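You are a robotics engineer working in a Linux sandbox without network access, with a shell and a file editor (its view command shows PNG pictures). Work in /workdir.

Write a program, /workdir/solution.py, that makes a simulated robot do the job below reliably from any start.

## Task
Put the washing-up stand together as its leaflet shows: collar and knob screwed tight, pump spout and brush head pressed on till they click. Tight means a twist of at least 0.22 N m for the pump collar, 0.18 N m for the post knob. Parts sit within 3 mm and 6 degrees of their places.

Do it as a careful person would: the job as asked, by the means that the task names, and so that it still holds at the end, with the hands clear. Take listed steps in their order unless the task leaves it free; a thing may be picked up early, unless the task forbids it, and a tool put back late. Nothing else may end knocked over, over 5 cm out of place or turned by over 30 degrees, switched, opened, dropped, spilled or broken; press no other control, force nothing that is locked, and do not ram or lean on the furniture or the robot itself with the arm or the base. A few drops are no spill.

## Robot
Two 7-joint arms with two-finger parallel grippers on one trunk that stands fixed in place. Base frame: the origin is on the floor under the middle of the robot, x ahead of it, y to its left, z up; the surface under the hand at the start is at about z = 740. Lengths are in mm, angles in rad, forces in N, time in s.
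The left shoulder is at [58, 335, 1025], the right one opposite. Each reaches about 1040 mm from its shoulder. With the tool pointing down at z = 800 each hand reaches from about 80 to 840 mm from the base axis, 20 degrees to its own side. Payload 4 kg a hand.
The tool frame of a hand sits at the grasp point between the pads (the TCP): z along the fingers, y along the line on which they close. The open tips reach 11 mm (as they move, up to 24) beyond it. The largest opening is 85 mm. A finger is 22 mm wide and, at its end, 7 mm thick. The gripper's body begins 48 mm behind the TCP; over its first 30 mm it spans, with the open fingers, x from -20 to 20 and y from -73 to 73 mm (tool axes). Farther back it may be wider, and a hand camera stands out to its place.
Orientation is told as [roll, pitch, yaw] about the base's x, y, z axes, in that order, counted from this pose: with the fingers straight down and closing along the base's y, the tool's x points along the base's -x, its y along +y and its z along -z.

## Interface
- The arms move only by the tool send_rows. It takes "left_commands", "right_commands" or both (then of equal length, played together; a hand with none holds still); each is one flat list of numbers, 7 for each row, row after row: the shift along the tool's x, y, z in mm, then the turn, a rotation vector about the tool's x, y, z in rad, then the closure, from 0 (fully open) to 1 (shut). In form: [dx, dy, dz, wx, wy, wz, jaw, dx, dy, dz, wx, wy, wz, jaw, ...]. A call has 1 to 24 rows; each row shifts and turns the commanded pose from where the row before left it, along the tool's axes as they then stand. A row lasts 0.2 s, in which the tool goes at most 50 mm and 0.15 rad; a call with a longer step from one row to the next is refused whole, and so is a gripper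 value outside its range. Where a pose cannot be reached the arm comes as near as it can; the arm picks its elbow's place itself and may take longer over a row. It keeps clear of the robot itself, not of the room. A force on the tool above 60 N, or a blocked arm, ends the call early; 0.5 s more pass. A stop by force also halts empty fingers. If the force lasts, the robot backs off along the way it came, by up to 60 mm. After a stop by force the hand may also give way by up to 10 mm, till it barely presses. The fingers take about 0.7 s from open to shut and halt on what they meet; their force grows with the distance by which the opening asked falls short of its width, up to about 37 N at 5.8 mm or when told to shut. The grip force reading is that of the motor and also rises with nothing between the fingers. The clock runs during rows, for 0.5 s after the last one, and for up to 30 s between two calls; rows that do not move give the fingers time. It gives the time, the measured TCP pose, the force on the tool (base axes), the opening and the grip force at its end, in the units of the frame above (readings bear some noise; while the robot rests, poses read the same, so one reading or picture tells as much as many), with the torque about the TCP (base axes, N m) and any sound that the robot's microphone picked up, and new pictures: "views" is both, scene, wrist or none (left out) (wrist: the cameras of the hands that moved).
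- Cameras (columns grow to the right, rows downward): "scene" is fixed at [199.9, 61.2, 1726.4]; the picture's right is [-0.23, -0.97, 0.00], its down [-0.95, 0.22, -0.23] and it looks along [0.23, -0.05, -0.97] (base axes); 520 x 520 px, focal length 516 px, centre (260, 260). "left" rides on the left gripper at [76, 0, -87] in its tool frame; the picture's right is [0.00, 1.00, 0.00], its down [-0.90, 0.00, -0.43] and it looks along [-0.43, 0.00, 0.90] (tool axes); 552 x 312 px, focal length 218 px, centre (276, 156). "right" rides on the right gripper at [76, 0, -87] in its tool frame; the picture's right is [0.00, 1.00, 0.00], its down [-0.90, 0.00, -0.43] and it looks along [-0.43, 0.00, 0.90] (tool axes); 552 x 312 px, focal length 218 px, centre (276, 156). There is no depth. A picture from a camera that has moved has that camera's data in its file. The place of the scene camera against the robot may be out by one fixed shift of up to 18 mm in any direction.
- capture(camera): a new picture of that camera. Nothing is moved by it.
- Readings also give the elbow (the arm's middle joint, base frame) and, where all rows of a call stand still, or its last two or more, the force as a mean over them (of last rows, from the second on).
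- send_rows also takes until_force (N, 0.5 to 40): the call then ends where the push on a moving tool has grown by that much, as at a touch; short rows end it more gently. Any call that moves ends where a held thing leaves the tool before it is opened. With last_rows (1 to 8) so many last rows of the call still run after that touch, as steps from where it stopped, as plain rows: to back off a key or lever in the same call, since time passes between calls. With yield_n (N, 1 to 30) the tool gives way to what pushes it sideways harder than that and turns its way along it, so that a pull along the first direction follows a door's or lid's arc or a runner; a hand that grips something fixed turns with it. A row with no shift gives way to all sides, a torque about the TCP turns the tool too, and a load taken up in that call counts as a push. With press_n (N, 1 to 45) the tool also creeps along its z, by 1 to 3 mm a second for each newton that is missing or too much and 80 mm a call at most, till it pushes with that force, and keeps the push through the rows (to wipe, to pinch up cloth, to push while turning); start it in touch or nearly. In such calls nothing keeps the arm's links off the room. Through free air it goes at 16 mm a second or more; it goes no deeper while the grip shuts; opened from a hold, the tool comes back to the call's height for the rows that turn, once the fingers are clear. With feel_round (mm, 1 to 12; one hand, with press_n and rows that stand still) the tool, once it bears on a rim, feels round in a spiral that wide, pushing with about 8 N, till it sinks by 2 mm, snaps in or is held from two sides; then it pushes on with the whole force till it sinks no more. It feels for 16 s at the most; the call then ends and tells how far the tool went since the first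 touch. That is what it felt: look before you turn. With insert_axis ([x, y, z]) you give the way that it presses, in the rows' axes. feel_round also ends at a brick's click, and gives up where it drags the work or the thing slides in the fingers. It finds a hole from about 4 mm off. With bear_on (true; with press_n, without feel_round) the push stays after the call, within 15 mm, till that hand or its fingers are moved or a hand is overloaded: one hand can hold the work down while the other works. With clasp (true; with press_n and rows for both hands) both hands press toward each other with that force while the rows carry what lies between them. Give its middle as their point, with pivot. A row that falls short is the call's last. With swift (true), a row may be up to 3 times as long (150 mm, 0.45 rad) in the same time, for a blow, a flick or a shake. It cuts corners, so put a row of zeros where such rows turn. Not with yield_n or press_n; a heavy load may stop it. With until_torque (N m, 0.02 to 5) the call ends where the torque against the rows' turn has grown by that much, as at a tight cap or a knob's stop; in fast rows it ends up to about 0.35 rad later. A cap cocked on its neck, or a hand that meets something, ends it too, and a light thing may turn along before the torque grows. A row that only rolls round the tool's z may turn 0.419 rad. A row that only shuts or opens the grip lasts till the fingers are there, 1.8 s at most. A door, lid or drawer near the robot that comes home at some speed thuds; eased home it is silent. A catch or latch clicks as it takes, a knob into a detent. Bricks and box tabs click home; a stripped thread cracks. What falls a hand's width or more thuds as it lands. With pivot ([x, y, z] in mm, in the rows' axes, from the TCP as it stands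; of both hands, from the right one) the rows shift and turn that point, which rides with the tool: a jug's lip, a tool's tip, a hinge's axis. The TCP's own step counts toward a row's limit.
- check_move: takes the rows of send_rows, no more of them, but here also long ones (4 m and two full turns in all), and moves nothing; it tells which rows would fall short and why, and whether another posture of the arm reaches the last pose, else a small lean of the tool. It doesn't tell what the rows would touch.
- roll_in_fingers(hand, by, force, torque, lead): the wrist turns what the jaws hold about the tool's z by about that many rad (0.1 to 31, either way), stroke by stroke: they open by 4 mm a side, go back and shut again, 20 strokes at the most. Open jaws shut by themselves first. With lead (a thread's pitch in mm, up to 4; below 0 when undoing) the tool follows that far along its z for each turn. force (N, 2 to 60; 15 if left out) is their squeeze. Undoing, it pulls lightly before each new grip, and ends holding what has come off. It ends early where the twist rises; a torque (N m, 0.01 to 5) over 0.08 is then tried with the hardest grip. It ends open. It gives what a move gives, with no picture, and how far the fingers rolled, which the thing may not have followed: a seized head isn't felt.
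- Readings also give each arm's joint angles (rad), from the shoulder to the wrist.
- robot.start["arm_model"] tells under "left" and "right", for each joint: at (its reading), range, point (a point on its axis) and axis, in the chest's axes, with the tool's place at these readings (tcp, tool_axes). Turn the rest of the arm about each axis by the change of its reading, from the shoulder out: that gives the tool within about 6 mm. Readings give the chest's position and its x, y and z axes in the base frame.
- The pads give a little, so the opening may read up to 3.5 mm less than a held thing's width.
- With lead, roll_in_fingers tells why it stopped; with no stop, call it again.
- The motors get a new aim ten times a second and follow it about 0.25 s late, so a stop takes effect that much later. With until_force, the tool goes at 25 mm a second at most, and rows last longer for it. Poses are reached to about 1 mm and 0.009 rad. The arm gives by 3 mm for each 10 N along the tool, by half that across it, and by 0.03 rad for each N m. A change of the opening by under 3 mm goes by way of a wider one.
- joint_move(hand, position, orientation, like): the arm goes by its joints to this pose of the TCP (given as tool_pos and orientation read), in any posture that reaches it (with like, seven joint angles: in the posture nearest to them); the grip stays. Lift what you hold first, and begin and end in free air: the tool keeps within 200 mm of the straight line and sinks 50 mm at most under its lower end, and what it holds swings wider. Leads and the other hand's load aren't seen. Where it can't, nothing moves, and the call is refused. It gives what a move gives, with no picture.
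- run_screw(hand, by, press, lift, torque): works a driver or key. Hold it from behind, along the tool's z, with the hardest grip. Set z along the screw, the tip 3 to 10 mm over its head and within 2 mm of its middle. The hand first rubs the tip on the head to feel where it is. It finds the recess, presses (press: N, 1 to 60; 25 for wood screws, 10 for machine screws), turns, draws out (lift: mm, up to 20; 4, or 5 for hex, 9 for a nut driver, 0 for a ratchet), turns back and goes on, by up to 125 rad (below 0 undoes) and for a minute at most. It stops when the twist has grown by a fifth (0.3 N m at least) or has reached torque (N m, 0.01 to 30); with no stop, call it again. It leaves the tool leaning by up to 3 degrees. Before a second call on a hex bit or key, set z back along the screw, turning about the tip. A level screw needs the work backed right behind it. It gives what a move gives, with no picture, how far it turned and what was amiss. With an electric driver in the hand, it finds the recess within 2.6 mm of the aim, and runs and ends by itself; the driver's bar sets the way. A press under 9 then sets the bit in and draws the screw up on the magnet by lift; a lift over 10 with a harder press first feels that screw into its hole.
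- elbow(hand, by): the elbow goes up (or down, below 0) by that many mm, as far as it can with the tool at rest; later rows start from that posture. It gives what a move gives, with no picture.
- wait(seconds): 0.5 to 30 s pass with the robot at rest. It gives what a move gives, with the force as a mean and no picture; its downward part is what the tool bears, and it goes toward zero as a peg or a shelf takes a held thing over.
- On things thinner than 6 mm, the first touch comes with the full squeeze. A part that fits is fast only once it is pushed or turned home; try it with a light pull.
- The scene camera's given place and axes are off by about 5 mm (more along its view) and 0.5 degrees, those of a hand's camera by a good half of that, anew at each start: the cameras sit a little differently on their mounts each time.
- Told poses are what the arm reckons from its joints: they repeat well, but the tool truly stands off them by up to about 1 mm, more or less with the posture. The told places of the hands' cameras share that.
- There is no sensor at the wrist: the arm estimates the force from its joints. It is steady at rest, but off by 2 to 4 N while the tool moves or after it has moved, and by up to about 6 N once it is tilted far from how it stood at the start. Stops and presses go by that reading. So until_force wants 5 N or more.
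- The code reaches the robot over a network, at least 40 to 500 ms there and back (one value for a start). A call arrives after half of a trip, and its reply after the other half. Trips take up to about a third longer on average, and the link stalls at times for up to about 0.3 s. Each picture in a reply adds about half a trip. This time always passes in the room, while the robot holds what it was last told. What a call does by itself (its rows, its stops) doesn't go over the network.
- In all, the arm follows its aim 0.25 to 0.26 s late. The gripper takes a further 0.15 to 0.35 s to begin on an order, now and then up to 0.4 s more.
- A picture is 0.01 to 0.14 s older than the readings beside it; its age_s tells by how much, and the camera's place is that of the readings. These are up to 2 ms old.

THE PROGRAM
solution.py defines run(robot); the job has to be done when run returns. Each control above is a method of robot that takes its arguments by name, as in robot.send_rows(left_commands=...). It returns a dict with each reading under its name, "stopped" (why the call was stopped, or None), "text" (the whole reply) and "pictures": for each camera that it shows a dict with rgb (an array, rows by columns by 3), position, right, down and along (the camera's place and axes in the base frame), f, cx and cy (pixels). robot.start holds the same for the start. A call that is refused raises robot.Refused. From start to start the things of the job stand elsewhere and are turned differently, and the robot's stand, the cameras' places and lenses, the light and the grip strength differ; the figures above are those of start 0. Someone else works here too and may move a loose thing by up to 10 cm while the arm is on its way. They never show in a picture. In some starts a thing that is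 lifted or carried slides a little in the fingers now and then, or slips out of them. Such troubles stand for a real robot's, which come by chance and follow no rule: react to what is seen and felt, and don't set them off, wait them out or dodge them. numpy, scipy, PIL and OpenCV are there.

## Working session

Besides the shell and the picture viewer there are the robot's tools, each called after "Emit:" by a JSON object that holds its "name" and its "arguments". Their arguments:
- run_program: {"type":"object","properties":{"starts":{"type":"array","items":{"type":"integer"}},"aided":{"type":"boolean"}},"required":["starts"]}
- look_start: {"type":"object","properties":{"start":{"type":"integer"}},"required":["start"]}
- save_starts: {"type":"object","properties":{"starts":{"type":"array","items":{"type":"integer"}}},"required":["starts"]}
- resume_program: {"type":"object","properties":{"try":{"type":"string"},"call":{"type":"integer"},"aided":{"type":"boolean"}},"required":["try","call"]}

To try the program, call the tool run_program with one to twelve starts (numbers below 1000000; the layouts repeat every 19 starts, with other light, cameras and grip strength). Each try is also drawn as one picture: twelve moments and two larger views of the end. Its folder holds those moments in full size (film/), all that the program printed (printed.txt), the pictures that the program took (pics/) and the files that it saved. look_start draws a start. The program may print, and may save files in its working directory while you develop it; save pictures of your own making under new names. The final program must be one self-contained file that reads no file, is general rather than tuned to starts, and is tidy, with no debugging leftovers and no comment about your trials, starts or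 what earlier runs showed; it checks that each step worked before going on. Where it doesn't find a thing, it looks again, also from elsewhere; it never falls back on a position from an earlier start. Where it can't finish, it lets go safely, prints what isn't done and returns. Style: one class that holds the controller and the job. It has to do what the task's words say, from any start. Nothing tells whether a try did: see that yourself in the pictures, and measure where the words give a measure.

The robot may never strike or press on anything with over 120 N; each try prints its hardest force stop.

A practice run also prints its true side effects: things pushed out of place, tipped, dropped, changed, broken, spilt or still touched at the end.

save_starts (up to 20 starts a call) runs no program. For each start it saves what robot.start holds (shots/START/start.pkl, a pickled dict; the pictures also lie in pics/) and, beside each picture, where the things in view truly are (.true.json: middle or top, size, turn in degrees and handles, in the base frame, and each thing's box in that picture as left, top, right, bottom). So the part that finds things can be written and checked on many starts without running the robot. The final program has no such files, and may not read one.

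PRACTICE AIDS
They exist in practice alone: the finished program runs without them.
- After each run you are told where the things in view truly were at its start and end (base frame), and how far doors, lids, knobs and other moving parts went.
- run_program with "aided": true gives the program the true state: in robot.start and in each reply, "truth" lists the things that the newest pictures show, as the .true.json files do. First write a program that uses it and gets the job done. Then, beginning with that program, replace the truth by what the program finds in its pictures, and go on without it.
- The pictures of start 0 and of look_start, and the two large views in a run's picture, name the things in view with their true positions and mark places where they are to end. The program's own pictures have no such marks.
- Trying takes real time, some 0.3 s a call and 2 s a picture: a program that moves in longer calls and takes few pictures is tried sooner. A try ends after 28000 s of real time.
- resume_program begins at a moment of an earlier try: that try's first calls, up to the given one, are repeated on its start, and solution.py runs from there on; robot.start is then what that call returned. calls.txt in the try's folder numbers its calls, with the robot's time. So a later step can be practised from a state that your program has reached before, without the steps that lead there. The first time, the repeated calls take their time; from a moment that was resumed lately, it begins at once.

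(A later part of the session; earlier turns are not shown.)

View /workdir/pics/m.png

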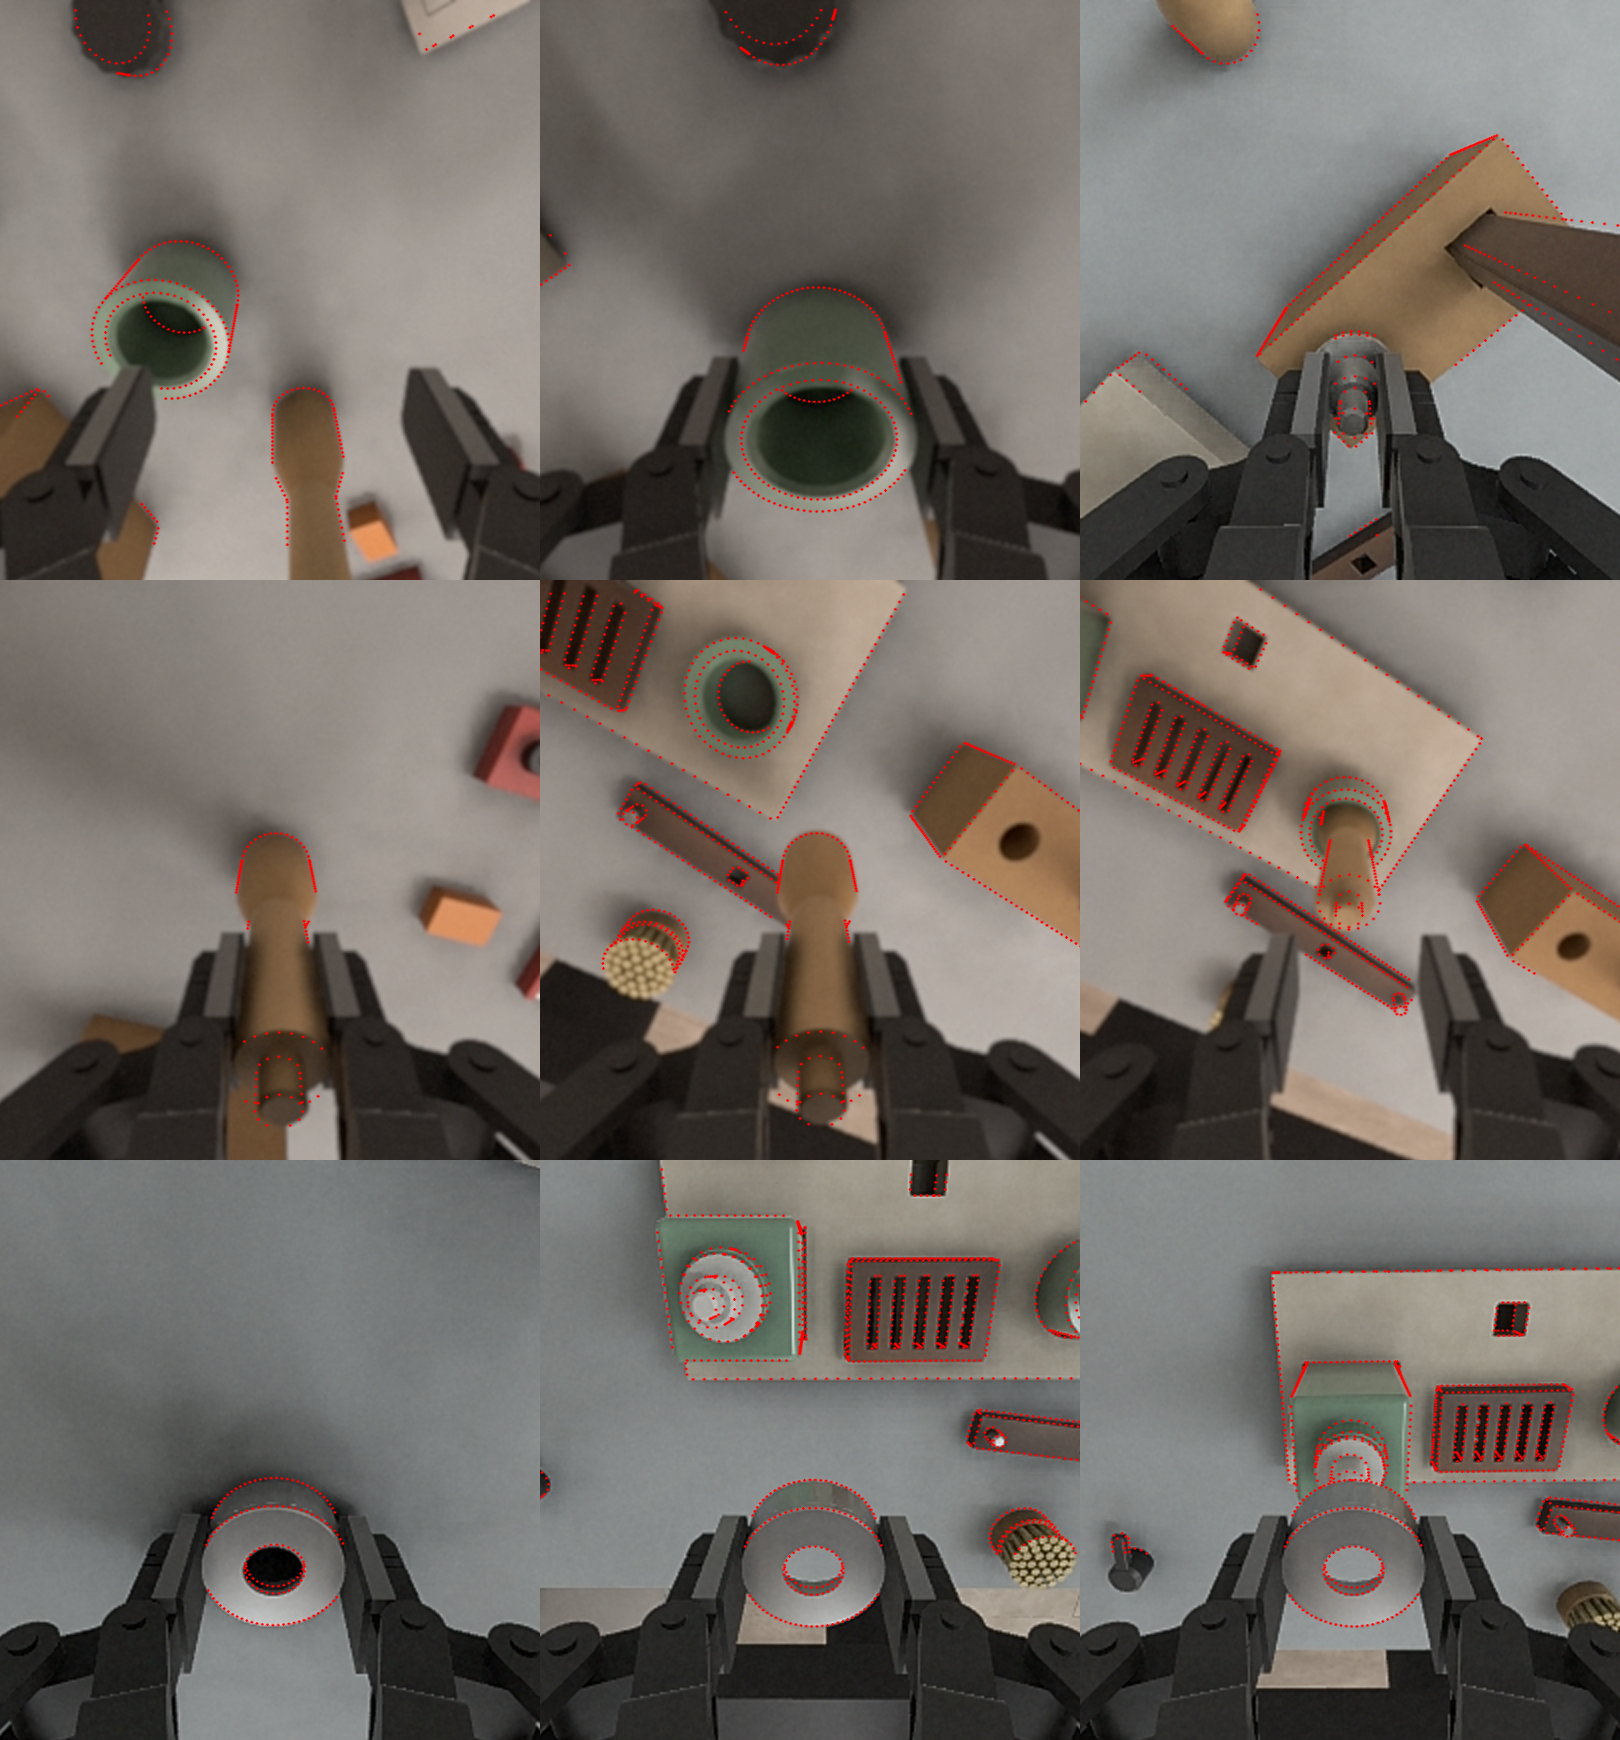

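```bash
cd /workdir && ls -la src dev && wc -l src/*.py && cat src/a_geom.py src/ab_parts.py
```

```text
dev:
total 200
drwxr-xr-x 2 agent agent   4096 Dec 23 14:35 .
drwxr-xr-x 9 agent agent   4096 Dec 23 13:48 ..
-rwxr-xr-x 1 agent agent    758 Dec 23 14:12 build.sh
-rw-r--r-- 1 agent agent   1770 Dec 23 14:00 col.py
-rw-r--r-- 1 agent agent   1846 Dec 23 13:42 core.py
-rw-r--r-- 1 agent agent   1851 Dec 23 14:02 det.py
-rw-r--r-- 1 agent agent    841 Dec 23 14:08 det2.py
-rw-r--r-- 1 agent agent   1264 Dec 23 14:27 dimf.py
-rw-r--r-- 1 agent agent   2481 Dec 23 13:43 dims.py
-rw-r--r-- 1 agent agent 102033 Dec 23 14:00 gt.pkl
-rw-r--r-- 1 agent agent   1364 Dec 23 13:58 gt.py
-rw-r--r-- 1 agent agent   5820 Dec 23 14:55 hooks.py
-rwxr-xr-x 1 agent agent    132 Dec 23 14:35 l.sh
-rw-r--r-- 1 agent agent   3313 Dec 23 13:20 lib0.py
-rw-r--r-- 1 agent agent    430 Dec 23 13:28 mont.py
-rw-r--r-- 1 agent agent    256 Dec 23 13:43 mount9left.npy
-rw-r--r-- 1 agent agent   2155 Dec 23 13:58 off.py
-rwxr-xr-x 1 agent agent    200 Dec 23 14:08 par.sh
-rw-r--r-- 1 agent agent   1398 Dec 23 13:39 rect.py
-rw-r--r-- 1 agent agent    626 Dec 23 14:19 show.py
-rw-r--r-- 1 agent agent    263 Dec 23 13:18 truth.py
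-rw-r--r-- 1 agent agent   1461 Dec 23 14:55 x_a.py
-rw-r--r-- 1 agent agent    776 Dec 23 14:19 x_b.py
-rw-r--r-- 1 agent agent    991 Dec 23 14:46 x_c.py
-rw-r--r-- 1 agent agent    148 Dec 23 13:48 x_survey.py

src:
total 88
drwxr-xr-x 2 agent agent 4096 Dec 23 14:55 .
drwxr-xr-x 9 agent agent 4096 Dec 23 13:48 ..
-rw-r--r-- 1 agent agent 9312 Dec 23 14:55 a_geom.py
-rw-r--r-- 1 agent agent 4348 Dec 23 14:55 ab_parts.py
-rw-r--r-- 1 agent agent 8188 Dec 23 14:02 b_fit.py
-rw-r--r-- 1 agent agent 6474 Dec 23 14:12 c_find.py
-rw-r--r-- 1 agent agent 4306 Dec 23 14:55 d_arm.py
-rw-r--r-- 1 agent agent 8337 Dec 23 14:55 e_control.py
-rw-r--r-- 1 agent agent 7336 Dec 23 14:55 f_job.py
-rw-r--r-- 1 agent agent 6077 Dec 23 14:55 g_grasp.py
-rw-r--r-- 1 agent agent 5417 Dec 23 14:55 h_fit.py
  241 src/a_geom.py
   63 src/ab_parts.py
  159 src/b_fit.py
  126 src/c_find.py
  100 src/d_arm.py
  173 src/e_control.py
  145 src/f_job.py
  118 src/g_grasp.py
  120 src/h_fit.py
 1245 total
"""Assembles the washing-up stand with two arms, guided by the hand cameras.

Every part is known by its shape alone. It is found by matching that shape to
the edges and colours in the pictures, is measured again from close by just
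before it is used, and is checked in the hand and once more in its place.
Lengths are in mm, angles in rad, forces in N; a pose is a 4 x 4 matrix.
"""
from copy import copy
from itertools import product
from types import SimpleNamespace as Record

import cv2
import numpy as np
from scipy import ndimage
from scipy.spatial.transform import Rotation
from scipy.special import expit

DEG = np.pi / 180
TABLE = 740.0
UP = np.array([0.0, 0.0, 1.0])
TOOL_DOWN = np.diag([-1.0, 1.0, -1.0])
HOLE_OVERRUN = 0.5  # holes stand this far out of the face that they open
EDGE_SPREAD = 1.0  # pixels

# How freely a pose may change in a fit: three shifts, then three turns.
MOUNT_SLACK = np.array([3, 3, 3, 0.4 * DEG, 0.4 * DEG, 0.4 * DEG])
ON_TABLE = np.array([20, 20, 0, 0, 0, 0.5])
CLOSE_BY = np.array([10, 10, 0.4, 0, 0, 0.2])
LEANING = np.array([10, 10, 0.4, 0.03, 0.03, 0.2])
ANYHOW = np.array([10, 10, 10, 0.05, 0.05, 0.2])
GRIPPED = np.array([1, 0.5, 0, 0, 0, 0])
SLID = np.array([5, 0.3, 5, 0, 0.1, 0])

STEPS = ("flask", "grid", "pot", "insert", "handle", "collar", "spout", "head", "post", "bar", "knob")
SEARCH_ORDER = ("block", "leaflet", "post", "flask", "handle", "pot", "head", "grid", "bar", "spout",
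                "knob", "insert", "collar")
PACKED = {"insert": 4, "post": 30}  # how high these stand in the packing block
BELIEF = 0.4  # the least at which a thing counts as seen
ROUND_STEP = 15 * DEG
OPEN_TO_TAKE, OPEN_TO_LEAVE = 24, 14
HOVER = 22
ARM_GIVE = 0.3  # mm for each N along the tool
LIGHT_PUSH = 8
STROKE = 2.4


# ---------------------------------------------------------------- geometry

def pose(xyz=(0, 0, 0), rot=None):
    out = np.eye(4)
    out[:3, 3] = xyz
    if rot is not None:
        out[:3, :3] = rot
    return out


def turn(vector):
    return Rotation.from_rotvec(vector).as_matrix()


def turn_vector(rot):
    return Rotation.from_matrix(rot[:3, :3]).as_rotvec()


def about_z(angle):
    c, s = np.cos(angle), np.sin(angle)
    return np.array([[c, -s, 0], [s, c, 0], [0, 0, 1]])


def about_y(angle):
    c, s = np.cos(angle), np.sin(angle)
    return np.array([[c, 0, s], [0, 1, 0], [-s, 0, c]])


def inverse(frame):
    return pose(-frame[:3, :3].T @ frame[:3, 3], frame[:3, :3].T)


def carry(frame, points):
    return np.asarray(points, float) @ frame[:3, :3].T + frame[:3, 3]


def shifted(frame, by):
    return pose(frame[:3, 3] + by, frame[:3, :3])


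def unit(vectors):
    return vectors / np.maximum(np.linalg.norm(vectors, axis=-1, keepdims=True), 1e-9)


def wrap(angle, period=2 * np.pi):
    return (angle + period / 2) % period - period / 2


def yaw_of(frame):
    return np.arctan2(-frame[0, 1], frame[1, 1])


def lean_of(frame):
    return np.arccos(np.clip(frame[2, 2], -1, 1))


# ------------------------------------------------------------------ shapes

def box(sx, sy, z0, z1, colour=None, at=(0, 0), hole=False, fillet=0):
    return Record(round=False, colour=colour, hole=hole, fillet=fillet,
                  lo=np.array([at[0] - sx / 2, at[1] - sy / 2, z0]),
                  hi=np.array([at[0] + sx / 2, at[1] + sy / 2, z1]))


def lathe(profile, colour=None, at=(0, 0), hole=False):
    """A round solid from (radius, height) pairs, heights rising."""
    r, z = np.array(profile, float).T
    solid = box(2 * r.max(), 2 * r.max(), z[0], z[-1], colour, at, hole)
    solid.round, solid.r, solid.z, solid.at = True, r, z, np.array([*at, 0.0])
    return solid


def disc(radius, z0, z1, colour=None, at=(0, 0), hole=False):
    return lathe([(radius, z0), (radius, z1)], colour, at, hole)


def solid_distance(solid, points):
    x, y, z = points[..., 0], points[..., 1], points[..., 2]
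    gaps = [np.maximum(solid.lo[2] - z, z - solid.hi[2])]
    if solid.round:
        gaps.append(np.hypot(x - solid.at[0], y - solid.at[1]) - np.interp(z, solid.z, solid.r))
    else:
        gaps.append(np.maximum(solid.lo[0] - x, x - solid.hi[0]))
        gaps.append(np.maximum(solid.lo[1] - y, y - solid.hi[1]))
    outside = np.sqrt(sum(np.maximum(g + solid.fillet, 0) ** 2 for g in gaps))
    return outside + np.minimum(np.maximum.reduce(gaps), -solid.fillet)


def distance(shape, points):
    """Signed distance from points, given in the shape's frame, to the shape."""
    out = np.minimum.reduce([solid_distance(s, points) for s in shape if not s.hole])
    for solid in shape:
        if solid.hole:
            out = np.maximum(out, -solid_distance(solid, points))
    return out


def bounds(shape):
    return (np.min([s.lo for s in shape if not s.hole], axis=0),
            np.max([s.hi for s in shape if not s.hole], axis=0))


def corners(shape):
    return np.array([[x, y, z] for s in shape for x in (s.lo[0], s.hi[0])
                     for y in (s.lo[1], s.hi[1]) for z in (s.lo[2], s.hi[2])])


def ray_span(lo, hi, points, rays):
    """Where rays from the points enter and leave a box."""
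    rays = np.where(np.abs(rays) < 1e-9, 1e-9, rays)
    a, b = (lo - points) / rays, (hi - points) / rays
    return np.maximum(np.minimum(a, b).max(1), 0), np.maximum(a, b).min(1)


def hidden(shape, points, eye):
    """Which points the shape hides from the eye, all in the shape's frame."""
    rays = unit(eye - points)
    out = np.zeros(len(points), bool)
    holes = [s for s in shape if s.hole]
    for solid in shape:
        if solid.hole:
            continue
        near, far = ray_span(solid.lo + 0.1, solid.hi - 0.1, points, rays)
        far = np.minimum(far, np.linalg.norm(eye - points, axis=1))
        test = (far > near) & ~out
        if not (solid.round or solid.fillet or holes):
            out |= test
        elif test.any():
            steps = near[test, None] + (far - near)[test, None] * np.linspace(0.03, 1, 16) ** 1.5
            along = points[test, None] + steps[..., None] * rays[test, None]
            out[test] = (distance([solid] + holes, along) < -0.09).any(1)
    return out


def segment(a, b, spacing):
    length = np.linalg.norm(b - a)
    count = int(np.clip(length / spacing, 1, 40))
    margin = min(0.5, max(0.5 / count, 0.8 * spacing / length))
    return (a + np.linspace(margin, 1 - margin, count)[:, None] * (b - a),
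            np.tile((b - a) / length, (count, 1)))


def solid_edges(solid, eye, spacing):
    """Points and tangents along a solid's creases and its outline."""
    reach = HOLE_OVERRUN if solid.hole else 0
    if not solid.round:
        ends = np.array([solid.lo + solid.fillet, solid.hi - solid.fillet - reach * UP])
        for axis in range(3):
            for i, j in ((0, 0), (0, 1), (1, 0), (1, 1)):
                a, b = (ends[np.roll([k, i, j], axis), [0, 1, 2]] for k in (0, 1))
                out = unit(np.cross(b - a, eye - a)) if solid.fillet else 0
                for offset in {solid.fillet, -solid.fillet}:
                    yield segment(a + offset * out, b + offset * out, spacing)
        return
    for r, z in ((solid.r[0], solid.z[0]), (solid.r[-1], solid.z[-1] - reach)):
        angle = np.linspace(0, 2 * np.pi, 4 * max(2, int(np.pi * r / 2 / spacing)), endpoint=False)
        out = np.column_stack([np.cos(angle), np.sin(angle), 0 * angle])
        yield solid.at + r * out + z * UP, np.cross(UP, out)
    if solid.hole:
        return
    to_eye = eye - solid.at
    for r0, r1, z0, z1 in zip(solid.r, solid.r[1:], solid.z, solid.z[1:]):
        cosine = (r0 + (r1 - r0) * (eye[2] - z0) / (z1 - z0)) / max(np.hypot(*to_eye[:2]), 1e-6)
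        for side in (-1, 1) if abs(cosine) < 0.95 else ():
            out = about_z(np.arctan2(to_eye[1], to_eye[0]) + side * np.arccos(cosine))[:, 0]
            yield segment(solid.at + r0 * out + z0 * UP, solid.at + r1 * out + z1 * UP, spacing)


def surface(shape, spacing):
    """Points spread over the shape's outer faces, and the colour at each."""
    def steps(a, b):
        return np.linspace(a, b, max(2, int(np.ceil((b - a) / spacing)) + 1))

    points, colours = [], []
    for solid in (s for s in shape if not s.hole):
        if solid.round:
            rings = [(np.interp(z, solid.z, solid.r), z) for z in steps(solid.z[0], solid.z[-1])]
            rings += [(r, solid.z[end]) for end in (0, -1) for r in steps(0, solid.r[end])[:-1]]
            own = np.array([solid.at + [r * np.cos(a / r), r * np.sin(a / r), z]
                            for r, z in np.add(rings, 1e-6) for a in steps(0, 2 * np.pi * r)[:-1]])
        else:
            own = np.stack(np.meshgrid(*map(steps, solid.lo, solid.hi)), -1).reshape(-1, 3)
        own = own[np.abs(distance(shape, own)) < 0.15]
        points.append(own)
        colours += [solid.colour] * len(own)
    return np.concatenate(points), np.array(colours)


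def visible_edges(shape, eye, spacing):
    runs = [run for solid in shape for run in solid_edges(solid, eye, spacing)]
    points, tangents = (np.concatenate(column) for column in zip(*runs))
    line = np.concatenate([np.full(len(run[0]), k) for k, run in enumerate(runs)])
    keep = np.abs(distance(shape, points)) < 0.15
    keep[keep] = ~hidden(shape, points[keep], eye)
    return points[keep], tangents[keep], line[keep]


# ------------------------------------------------------------------- parts

def part(name, shape, symmetry, on=None, seat=(0, 0, 0), width=0, low=0, depth=0, bite=19,
         spins=None, tilts=(0,), rests=((0, 0),), loose=0, lead=0, twist=0):
    """A part, with its origin under its middle.

    symmetry: the least turn that leaves it the same (0: round). It belongs at
    seat in the frame of the part named by on, and slides in by depth to get
    there. It is gripped across width; the pads stay above the height low, and
    its axis crosses them bite from their tips.
    """
    cloud, colours = surface(shape, 6 if width else 10)
    return Record(name=name, shape=shape, symmetry=symmetry, on=on, seat=pose(seat), width=width,
                  low=low, depth=depth, bite=bite, cloud=cloud, colours=colours, pose=None,
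                  spins=np.arange(0, 2 * np.pi - 0.01, symmetry or ROUND_STEP) if spins is None else np.radians(spins),
                  tilts=np.radians(tilts), rests=np.radians([(*r, 0) for r in rests]),
                  loose=loose, lead=lead, twist=twist, held=False, fitted=False, slack=ON_TABLE, pivot=np.zeros(3))


def make_parts():
    full, half, quarter = 2 * np.pi, np.pi, np.pi / 2
    slants = (0, -10, 10, -20, 20, -30, 30, -42, 42)
    parts = [
        part("base", [box(249.7, 119.7, 0, 26, "beige"),
                      box(53.5, 53.5, 12.3, 26.5, at=(-85, -12), hole=True),
                      box(73.7, 49.6, 19.6, 26.5, at=(0, -24), hole=True),
                      disc(23.8, 11.5, 26.5, at=(85, -14), hole=True),
                      box(16.6, 16.6, 6, 26.5, at=(0, 36), hole=True)], full),
        part("block", [box(104, 48, 0, 70, "wood")], half),
        part("leaflet", [box(420, 297, -1, 0, "paper")], full, rests=[(63, 0)]),
        part("flask", [box(51.3, 51.3, 0, 79.8, "green", fillet=3), disc(14.9, 79.8, 94, "green"),
                       lathe([(8.3, 4), (8.3, 92.5), (10.7, 94.5)], hole=True)],
             quarter, "base", (-85, -12, 12), width=52, low=38, depth=14),
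        part("grid", [box(71.7, 47.8, 0, 16, "brown")]
             + [box(5, 34.5, -0.5, 16.5, at=(12 * k, 0), hole=True) for k in range(-2, 3)],
             half, "base", (0, -24, 20), width=48, low=8, depth=6, bite=6),
        part("pot", [disc(22.9, 0, 42, "green"), lathe([(16, 5), (16, 40), (18.5, 42.5)], hole=True)],
             0, "base", (85, -14, 12), width=45.6, low=17, depth=14, bite=12),
        part("insert", [disc(3, 0, 46, "white"), lathe([(4, 46), (8, 56), (8, 77)], "white"),
                        disc(14.1, 77, 80, "white"), disc(7.4, 80, 96, "white"), disc(4, 96, 108, "steel")],
             0, "flask", (0, 0, 16), width=15, low=81.5, depth=78, bite=8, tilts=slants, rests=[(0, 82)]),
        part("handle", [lathe([(14.9, 0), (14.9, 34), (9.2, 50), (11, 112)], "wood"),
                        disc(4.5, 112, 121, "wood")],
             0, "pot", (0, 0, 7), width=21.2, low=70, depth=35),
        part("collar", [disc(19.5, 0, 16, "steel"), disc(8, 13, 16.5, hole=True)],
             0, "flask", (0, 0, 84), width=38.8, low=2.5, depth=41, bite=7, loose=8.5, lead=3, twist=0.35),
        part("spout", [lathe([(11.9, 0), (11.9, 20.5), (9.8, 24)], "black"),
                       box(8, 26, 16, 22.3, "black", at=(0, -22.7))],
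             full, "insert", (0, 0, 96), width=24, low=2.5, depth=12, bite=10, loose=8, spins=(90, 270)),
        part("head", [disc(21, 0, 15.6, "wood"), lathe([(19, 15.6), (21.1, 36)], "straw")],
             0, "handle", (0, 0, 112), width=42, low=2.5, depth=9, bite=7, loose=5.5),
        part("post", [box(15.6, 15.6, 0, 170.5, "brown"), box(9.8, 9.8, 170.5, 181.3, "brown"),
                      disc(2.5, 181.3, 194, "steel")],
             quarter, "base", (0, 36, 6), width=16, low=130, depth=20, tilts=slants, rests=[(0, 90)]),
        part("bar", [box(149.7, 21.7, 0, 12, "brown"), box(10.6, 10.6, -0.5, 12.5, hole=True),
                     disc(4, 12, 26, "steel", at=(66, 0)), disc(4, 12, 26, "steel", at=(-66, 0))],
             half, "post", (0, 0, 170.5), width=22, low=2, depth=23.5, bite=6),
        part("knob", [lathe([(13.1, 0), (13.1, 16), (10.6, 19)], "black")],
             0, "bar", (0, 0, 12), width=27, low=2.5, depth=11.5, bite=7, loose=8, lead=2, twist=0.32),
    ]
    return {p.name: p for p in parts}
```

```bash
cd /workdir && cat src/b_fit.py src/c_find.py
```

```text
# ------------------------------------------------------ fitting to pictures

def finger_tip(gap):
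    """How far the finger tips reach beyond the TCP at an opening."""
    return 24.3 - 57 + np.sqrt(57 ** 2 - (gap / 2 - 5.5) ** 2)


def finger_shape(gap):
    tip, shape = finger_tip(gap), [box(42, 146, -82, -48)]
    for side in (-1, 1):
        shape += [box(23, 8, -48, tip, at=(0, side * (gap / 2 + 4))),
                  box(23, 16, -48, tip - 6, at=(0, side * (gap / 2 + 8))),
                  box(40, 34, -60, tip - 38, at=(0, side * (gap / 2 + 17))),
                  box(40, 70 - gap / 2, -60, tip - 54, at=(0, side * (gap / 4 + 35)))]
    return shape


def camera_of(view):
    return view.tool @ view.hand.mount


def project(view, points):
    local = carry(inverse(camera_of(view)), points)
    depth = np.maximum(local[..., 2:], 1.0)
    return view.focal * local[..., :2] / depth + view.centre, local


def sample(image, pixels):
    pixels = pixels.astype(np.float32)
    return cv2.remap(image, pixels[..., 0], pixels[..., 1], cv2.INTER_LINEAR,
                     borderMode=cv2.BORDER_REPLICATE)


def in_sight(view, points, others):
    """Which points lie in the picture, hidden neither by the fingers nor by other things."""
    pixels, local = project(view, points)
    keep = (local[:, 2] > 20) & np.all((pixels > 4) & (pixels < view.size - 5), axis=1)
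    eye = camera_of(view)[:3, 3]
    for shape, frame in [(view.fingers, view.tool)] + [(o.shape, place_in(o, view)) for o in others]:
        if keep.any():
            back = inverse(frame)
            keep[keep] = ~hidden(shape, carry(back, points[keep]), carry(back, eye))
    return keep


def place_in(thing, view):
    """A held thing's pose is counted from the tool, any other from the robot's base."""
    return view.tool @ thing.pose if thing.held else thing.pose


def match_edges(thing, view, others, reach):
    """Seeks a picture edge within reach pixels of each visible model edge point."""
    frame, camera = place_in(thing, view), camera_of(view)
    eye = carry(inverse(frame), camera[:3, 3])
    spacing = 2.5 * max(np.linalg.norm(eye - np.mean(bounds(thing.shape), axis=0)), 60) / view.focal
    model, tangents, line = visible_edges(thing.shape, eye, spacing)
    keep = in_sight(view, carry(frame, model), [o for o in others if o.name != thing.name])
    if keep.sum() < 4:
        return None
    model, tangents, line = model[keep], tangents[keep], line[keep]
    pixels = project(view, carry(frame, model))[0]
    ahead = project(view, carry(frame, model + tangents * spacing / 10))[0] - pixels
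    length = np.minimum(np.linalg.norm(ahead, axis=1) * 10 / 2.5, 1)
    ahead = unit(ahead)
    normals = np.column_stack([-ahead[:, 1], ahead[:, 0]])

    apart = pixels[None] - pixels[:, None]
    across = np.abs(np.einsum("ijk,ik->ij", apart, normals))
    beside = ((np.abs(np.einsum("ijk,ik->ij", apart, ahead)) < 4) & (np.abs(ahead @ ahead.T) > 0.85)
              & (line[None] != line[:, None]))
    room = np.where(beside, across, 99).min(1)

    offsets = np.arange(-2 * round(reach) - 4, 2 * round(reach) + 5) / 2
    scan = pixels[:, None] + offsets[None, :, None] * normals[:, None]
    profile = sum(sample(view.image, scan + side * ahead[:, None]) for side in (-1, 0, 1)) / 3
    slope = 2 * ndimage.gaussian_filter1d(profile, 1.5, axis=1, order=1, mode="nearest")
    strength = np.linalg.norm(slope, axis=2)
    before, middle, after = strength[:, 2:-4], strength[:, 3:-3], strength[:, 4:-2]
    peaks = (middle >= before) & (middle > after)
    merit = peaks * middle / (middle + 12) * np.exp(-0.5 * (offsets[3:-3] / (0.8 * reach)) ** 2)
    rows, best = np.arange(len(model)), merit.argmax(1)
    a, b, c = before[rows, best], middle[rows, best], after[rows, best]
    found = offsets[3:-3][best] + 0.25 * np.clip((c - a) / np.maximum(2 * b - a - c, 1e-6), -1, 1)
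    clear = peaks[rows, best] * np.clip((b - view.noise) / (3 * view.noise), 0, 1)
    return Record(thing=thing, view=view, model=model, normals=normals, line=line, miss=found,
                  goal=pixels + found[:, None] * normals, clear=clear,
                  weight=length * np.clip((room - 1) / 3, 0.1, 1))


def fit(things, views, others=(), reaches=(5, 3, 2, 2), hand=None):
    """Moves the things, and the hand's camera mount if given, till the edges agree.

    A thing's slack gives the spread of its six motions about its present pose:
    three shifts, and three turns about its pivot.
    """
    spread = np.concatenate([t.slack for t in things] + ([MOUNT_SLACK] if hand else []))
    prior, moved = 1 / np.maximum(spread, 1e-6) ** 2, np.zeros(len(spread))
    everything = list(things) + [o for o in others if all(o.name != t.name for t in things)]
    for reach in reaches:
        matches = [(k, match_edges(thing, view, everything, reach))
                   for k, thing in enumerate(things) for view in views]
        for scale in (0.8 * reach, 0.5 * reach, 0.3 * reach, 0.25 * reach):
            normal, pull = np.diag(prior), -prior * moved
            for k, match in matches:
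                if match is None:
                    continue
                view, frame = match.view, place_in(match.thing, match.view)
                points, camera = carry(frame, match.model), camera_of(view)
                pixels, local = project(view, points)
                error = np.sum((match.goal - pixels) * match.normals, axis=1)
                lateral = np.sum(match.normals * local[:, :2], axis=1) / local[:, 2]
                slope = np.column_stack([match.normals, -lateral]) * (view.focal / local[:, 2:])
                slope = slope @ camera[:3, :3].T
                axes = view.tool[:3, :3] if match.thing.held else np.eye(3)
                arm = points - carry(frame, match.thing.pivot)
                columns, index = [slope @ axes, np.cross(arm, slope) @ axes], np.arange(6) + 6 * k
                if hand:
                    axes, arm = view.tool[:3, :3], points - camera[:3, 3]
                    columns += [-slope @ axes, -np.cross(arm, slope) @ axes]
                    index = np.r_[index, np.arange(6) + 6 * len(things)]
                rows = np.hstack(columns)
                weight = match.weight * match.clear / (1 + (error / scale) ** 2) ** 1.5 / EDGE_SPREAD ** 2
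                normal[np.ix_(index, index)] += rows.T @ (weight[:, None] * rows)
                pull[index] += rows.T @ (weight * error)
            step = np.linalg.solve(normal, pull)
            moved += step
            for thing, own in zip(things, step.reshape(-1, 6)):
                thing.pose = nudged(thing.pose, own, thing.pivot)
            if hand:
                hand.mount = nudged(hand.mount, step[-6:], np.zeros(3))


def nudged(frame, step, pivot):
    rot = turn(step[3:]) @ frame[:3, :3]
    return pose(carry(frame, pivot) + step[:3] - rot @ pivot, rot)


def edge_support(thing, views, others=()):
    """The share of the thing's visible edges that the pictures bear out."""
    matches = [m for m in (match_edges(thing, view, others, 2) for view in views) if m]
    agree = sum(np.sum(m.weight * m.clear * np.exp(-0.5 * m.miss ** 2)) for m in matches)
    return agree / (sum(m.weight.sum() for m in matches) + 2)


def make_view(picture, hand, tool, gap):
    rgb = picture["rgb"].astype(np.float32)
    image = rgb @ np.array([[0.577, 1.1, 0.6], [0.577, -1.1, 0.6], [0.577, 0, -1.2]], np.float32)
    slope = np.linalg.norm(ndimage.gaussian_filter(image, (1, 0.85, 0), order=(0, 1, 0)), axis=2)
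    fingers = [box(*(s.hi - s.lo + 3)[:2], s.lo[2], s.hi[2] + 1.5, at=(s.hi + s.lo)[:2] / 2)
               for s in finger_shape(gap)]
    view = Record(hand=hand, tool=tool, rgb=rgb, image=image, fingers=fingers, focal=picture["f"],
                  centre=np.array([picture["cx"], picture["cy"]]) - 0.5, size=np.array(rgb.shape[1::-1]),
                  noise=max(1.0, 1.3 * np.median(slope)), likeness={}, free=np.ones(rgb.shape[:2], np.float32))
    for solid in fingers:
        outline = project(view, carry(tool, corners([solid])))[0]
        cv2.fillConvexPoly(view.free, cv2.convexHull(outline.round().astype(np.int32)), 0)
    return view


# ------------------------------------------------------ searching the table

CELL, LEVEL = 3.0, 6.0
AREA_CORNER, AREA_CELLS = np.array([120.0, -520.0]), (270, 380)

# Shade, red against green and yellow against blue, counted from the table's: mean and spread.
COLOURS = {"table": ((0, 0, 0), (0.25, 0.012, 0.015)),
           "beige": ((0.1, 0.07, 0.12), (0.25, 0.015, 0.02)),
           "black": ((-0.88, 0.015, 0.01), (0.2, 0.025, 0.03)),
           "brown": ((-0.72, 0.19, 0.21), (0.22, 0.055, 0.07)),
           "green": ((-0.32, -0.12, 0.055), (0.3, 0.045, 0.03)),
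           "paper": ((0.2, 0.05, 0.08), (0.15, 0.015, 0.025)),
           "steel": ((-0.1, 0.035, 0.05), (0.3, 0.016, 0.022)),
           "straw": ((-0.25, 0.14, 0.35), (0.35, 0.03, 0.06)),
           "white": ((0.08, 0.04, 0.06), (0.22, 0.015, 0.02)),
           "wood": ((-0.4, 0.22, 0.39), (0.25, 0.035, 0.06))}


def tone_of(view):
    mix = np.array([[1 / 3, 1, 0.5], [1 / 3, -1, 0.5], [1 / 3, 0, -1]], np.float32)
    return np.log(cv2.GaussianBlur(view.rgb, (0, 0), 0.7) + 20) @ mix


def table_tone(views):
    """The table's colour as one camera shows it."""
    spots = np.mgrid[250:640:10, -330:400:10, TABLE:TABLE + 1].reshape(3, -1).T
    return np.median(np.concatenate([sample(tone_of(view), project(view, spots)[0][None])[0]
                                     [in_sight(view, spots, [])] for view in views]), axis=0)


def likeness(view, colour):
    """For each pixel, how much it looks like the colour and unlike the table."""
    if colour not in view.likeness:
        tone = tone_of(view) - view.hand.table_tone
        own, table = (np.sum(((tone - mean) / spread) ** 2, axis=2)
                      for mean, spread in (COLOURS[colour], COLOURS["table"]))
        view.likeness[colour] = (np.exp(-own / 12) * expit((table - own) / 2)).astype(np.float32)
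    return view.likeness[colour]


def colour_map(views, colour, height):
    """How well the views agree on the colour at each cell of a level plane."""
    total, count = 0, 0.3
    for view in views:
        back = inverse(camera_of(view))
        plane = np.column_stack([CELL * back[:3, 1], CELL * back[:3, 0], carry(back, [*AREA_CORNER, height])])
        lens = np.array([[view.focal, 0, view.centre[0]], [0, view.focal, view.centre[1]], [0, 0, 1]])
        like, seen = (cv2.warpPerspective(image, lens @ plane, AREA_CELLS[::-1],
                                          flags=cv2.INTER_LINEAR | cv2.WARP_INVERSE_MAP)
                      for image in (likeness(view, colour), view.free))
        rows, columns = np.ogrid[:AREA_CELLS[0], :AREA_CELLS[1]]
        seen *= plane[2, 0] * columns + plane[2, 1] * rows + plane[2, 2] > 30
        total, count = total + like * seen, count + seen
    return total / count


def stencil(shape, rest, top):
    """Points that show the resting shape's colours (weights above 0) and points beside it that don't."""
    solids = [s for s in shape if not s.hole]
    outline = carry(rest, corners(solids))
    lo, hi = outline.min(0) - 12, outline.max(0) + 12
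    grid = np.moveaxis(np.mgrid[lo[0]:hi[0]:2, lo[1]:hi[1]:2, LEVEL / 2:min(hi[2], top):LEVEL], 0, -1)
    depth = distance(shape, carry(inverse(rest), grid))
    beside = ~ndimage.binary_dilation((depth < 0).any(2), iterations=2)[..., None]
    spots = []
    for sign, chosen in ((1, (depth > -6) & (depth < 0)), (-1, beside & (depth > 4) & (depth < 10))):
        points = np.random.default_rng(0).permutation(grid[chosen])[:70]
        nearest = np.argmin([solid_distance(s, carry(inverse(rest), points)) for s in solids], axis=0)
        spots += [(point, solids[k].colour, sign / len(points)) for point, k in zip(points, nearest)]
    return spots


def likely_poses(thing, rest, views, count, yaws=None):
    """The poses at which the colours suit the thing best, as it rests on the table."""
    spots = stencil(thing.shape, rest, 125 if thing.width else 30)
    radius = max(np.hypot(*point[:2]) for point, _, _ in spots)
    period = thing.symmetry if abs(rest[2, 2]) > 0.9 else 2 * np.pi
    if yaws is None:
        yaws = np.linspace(0, period, 1 + int(period / max(5 / radius, 4 * DEG)), endpoint=False)
    pad = int(radius / CELL) + 2
    maps = {key: np.pad(colour_map(views, key[0], TABLE + key[1]), pad)
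            for key in {(colour, point[2]) for point, colour, _ in spots}}
    score = np.zeros((len(yaws), *AREA_CELLS), np.float32)
    for plane, yaw in zip(score, yaws):
        for point, colour, weight in spots:
            i, j = pad + np.round((about_z(yaw) @ point)[:2] / CELL).astype(int)
            plane += weight * maps[colour, point[2]][i:i + AREA_CELLS[0], j:j + AREA_CELLS[1]]
    found, least = [], max(0.05, 0.45 * score.max())
    while len(found) < count and score.max() > least:
        k, i, j = np.unravel_index(score.argmax(), score.shape)
        found.append(pose([*(AREA_CORNER + CELL * np.array([i, j])), TABLE], about_z(yaws[k])) @ rest)
        alike = np.abs(wrap(yaws - yaws[k], period or 1)) < 50 * DEG
        score[alike, max(i - 5, 0):i + 6, max(j - 5, 0):j + 6] = 0
    return found


def colour_support(thing, views, others):
    """How well the thing's visible faces show its colours."""
    total, count = 0, 3
    for view in views:
        frame = place_in(thing, view)
        keep = ~hidden(thing.shape, thing.cloud, carry(inverse(frame), camera_of(view)[:3, 3]))
        keep[keep] = in_sight(view, carry(frame, thing.cloud[keep]), [o for o in others if o.name != thing.name])
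        for colour in set(thing.colours[keep]):
            pixels = project(view, carry(frame, thing.cloud[keep & (thing.colours == colour)]))[0]
            total += sample(cv2.dilate(likeness(view, colour), None), pixels[None]).sum()
            count += len(pixels)
    return total / count


def belief(thing, views, others):
    """From 0 to 1: how well the pictures bear out the thing's pose."""
    return edge_support(thing, views, others) * np.sqrt(min(1.0, colour_support(thing, views, others) / 0.5))


def resting(thing, tilt):
    """The thing tipped over by tilt, lying on the plane z = 0 with its middle over the origin."""
    frame = pose(rot=turn(tilt))
    middle = carry(frame, np.mean(bounds(thing.shape), axis=0) * UP)
    return shifted(frame, -np.array([*middle[:2], carry(frame, thing.cloud)[:, 2].min()]))


def overlap(thing, other):
    return np.mean(distance(other.shape, carry(inverse(other.pose) @ thing.pose, thing.cloud)) < -1) > 0.1
```

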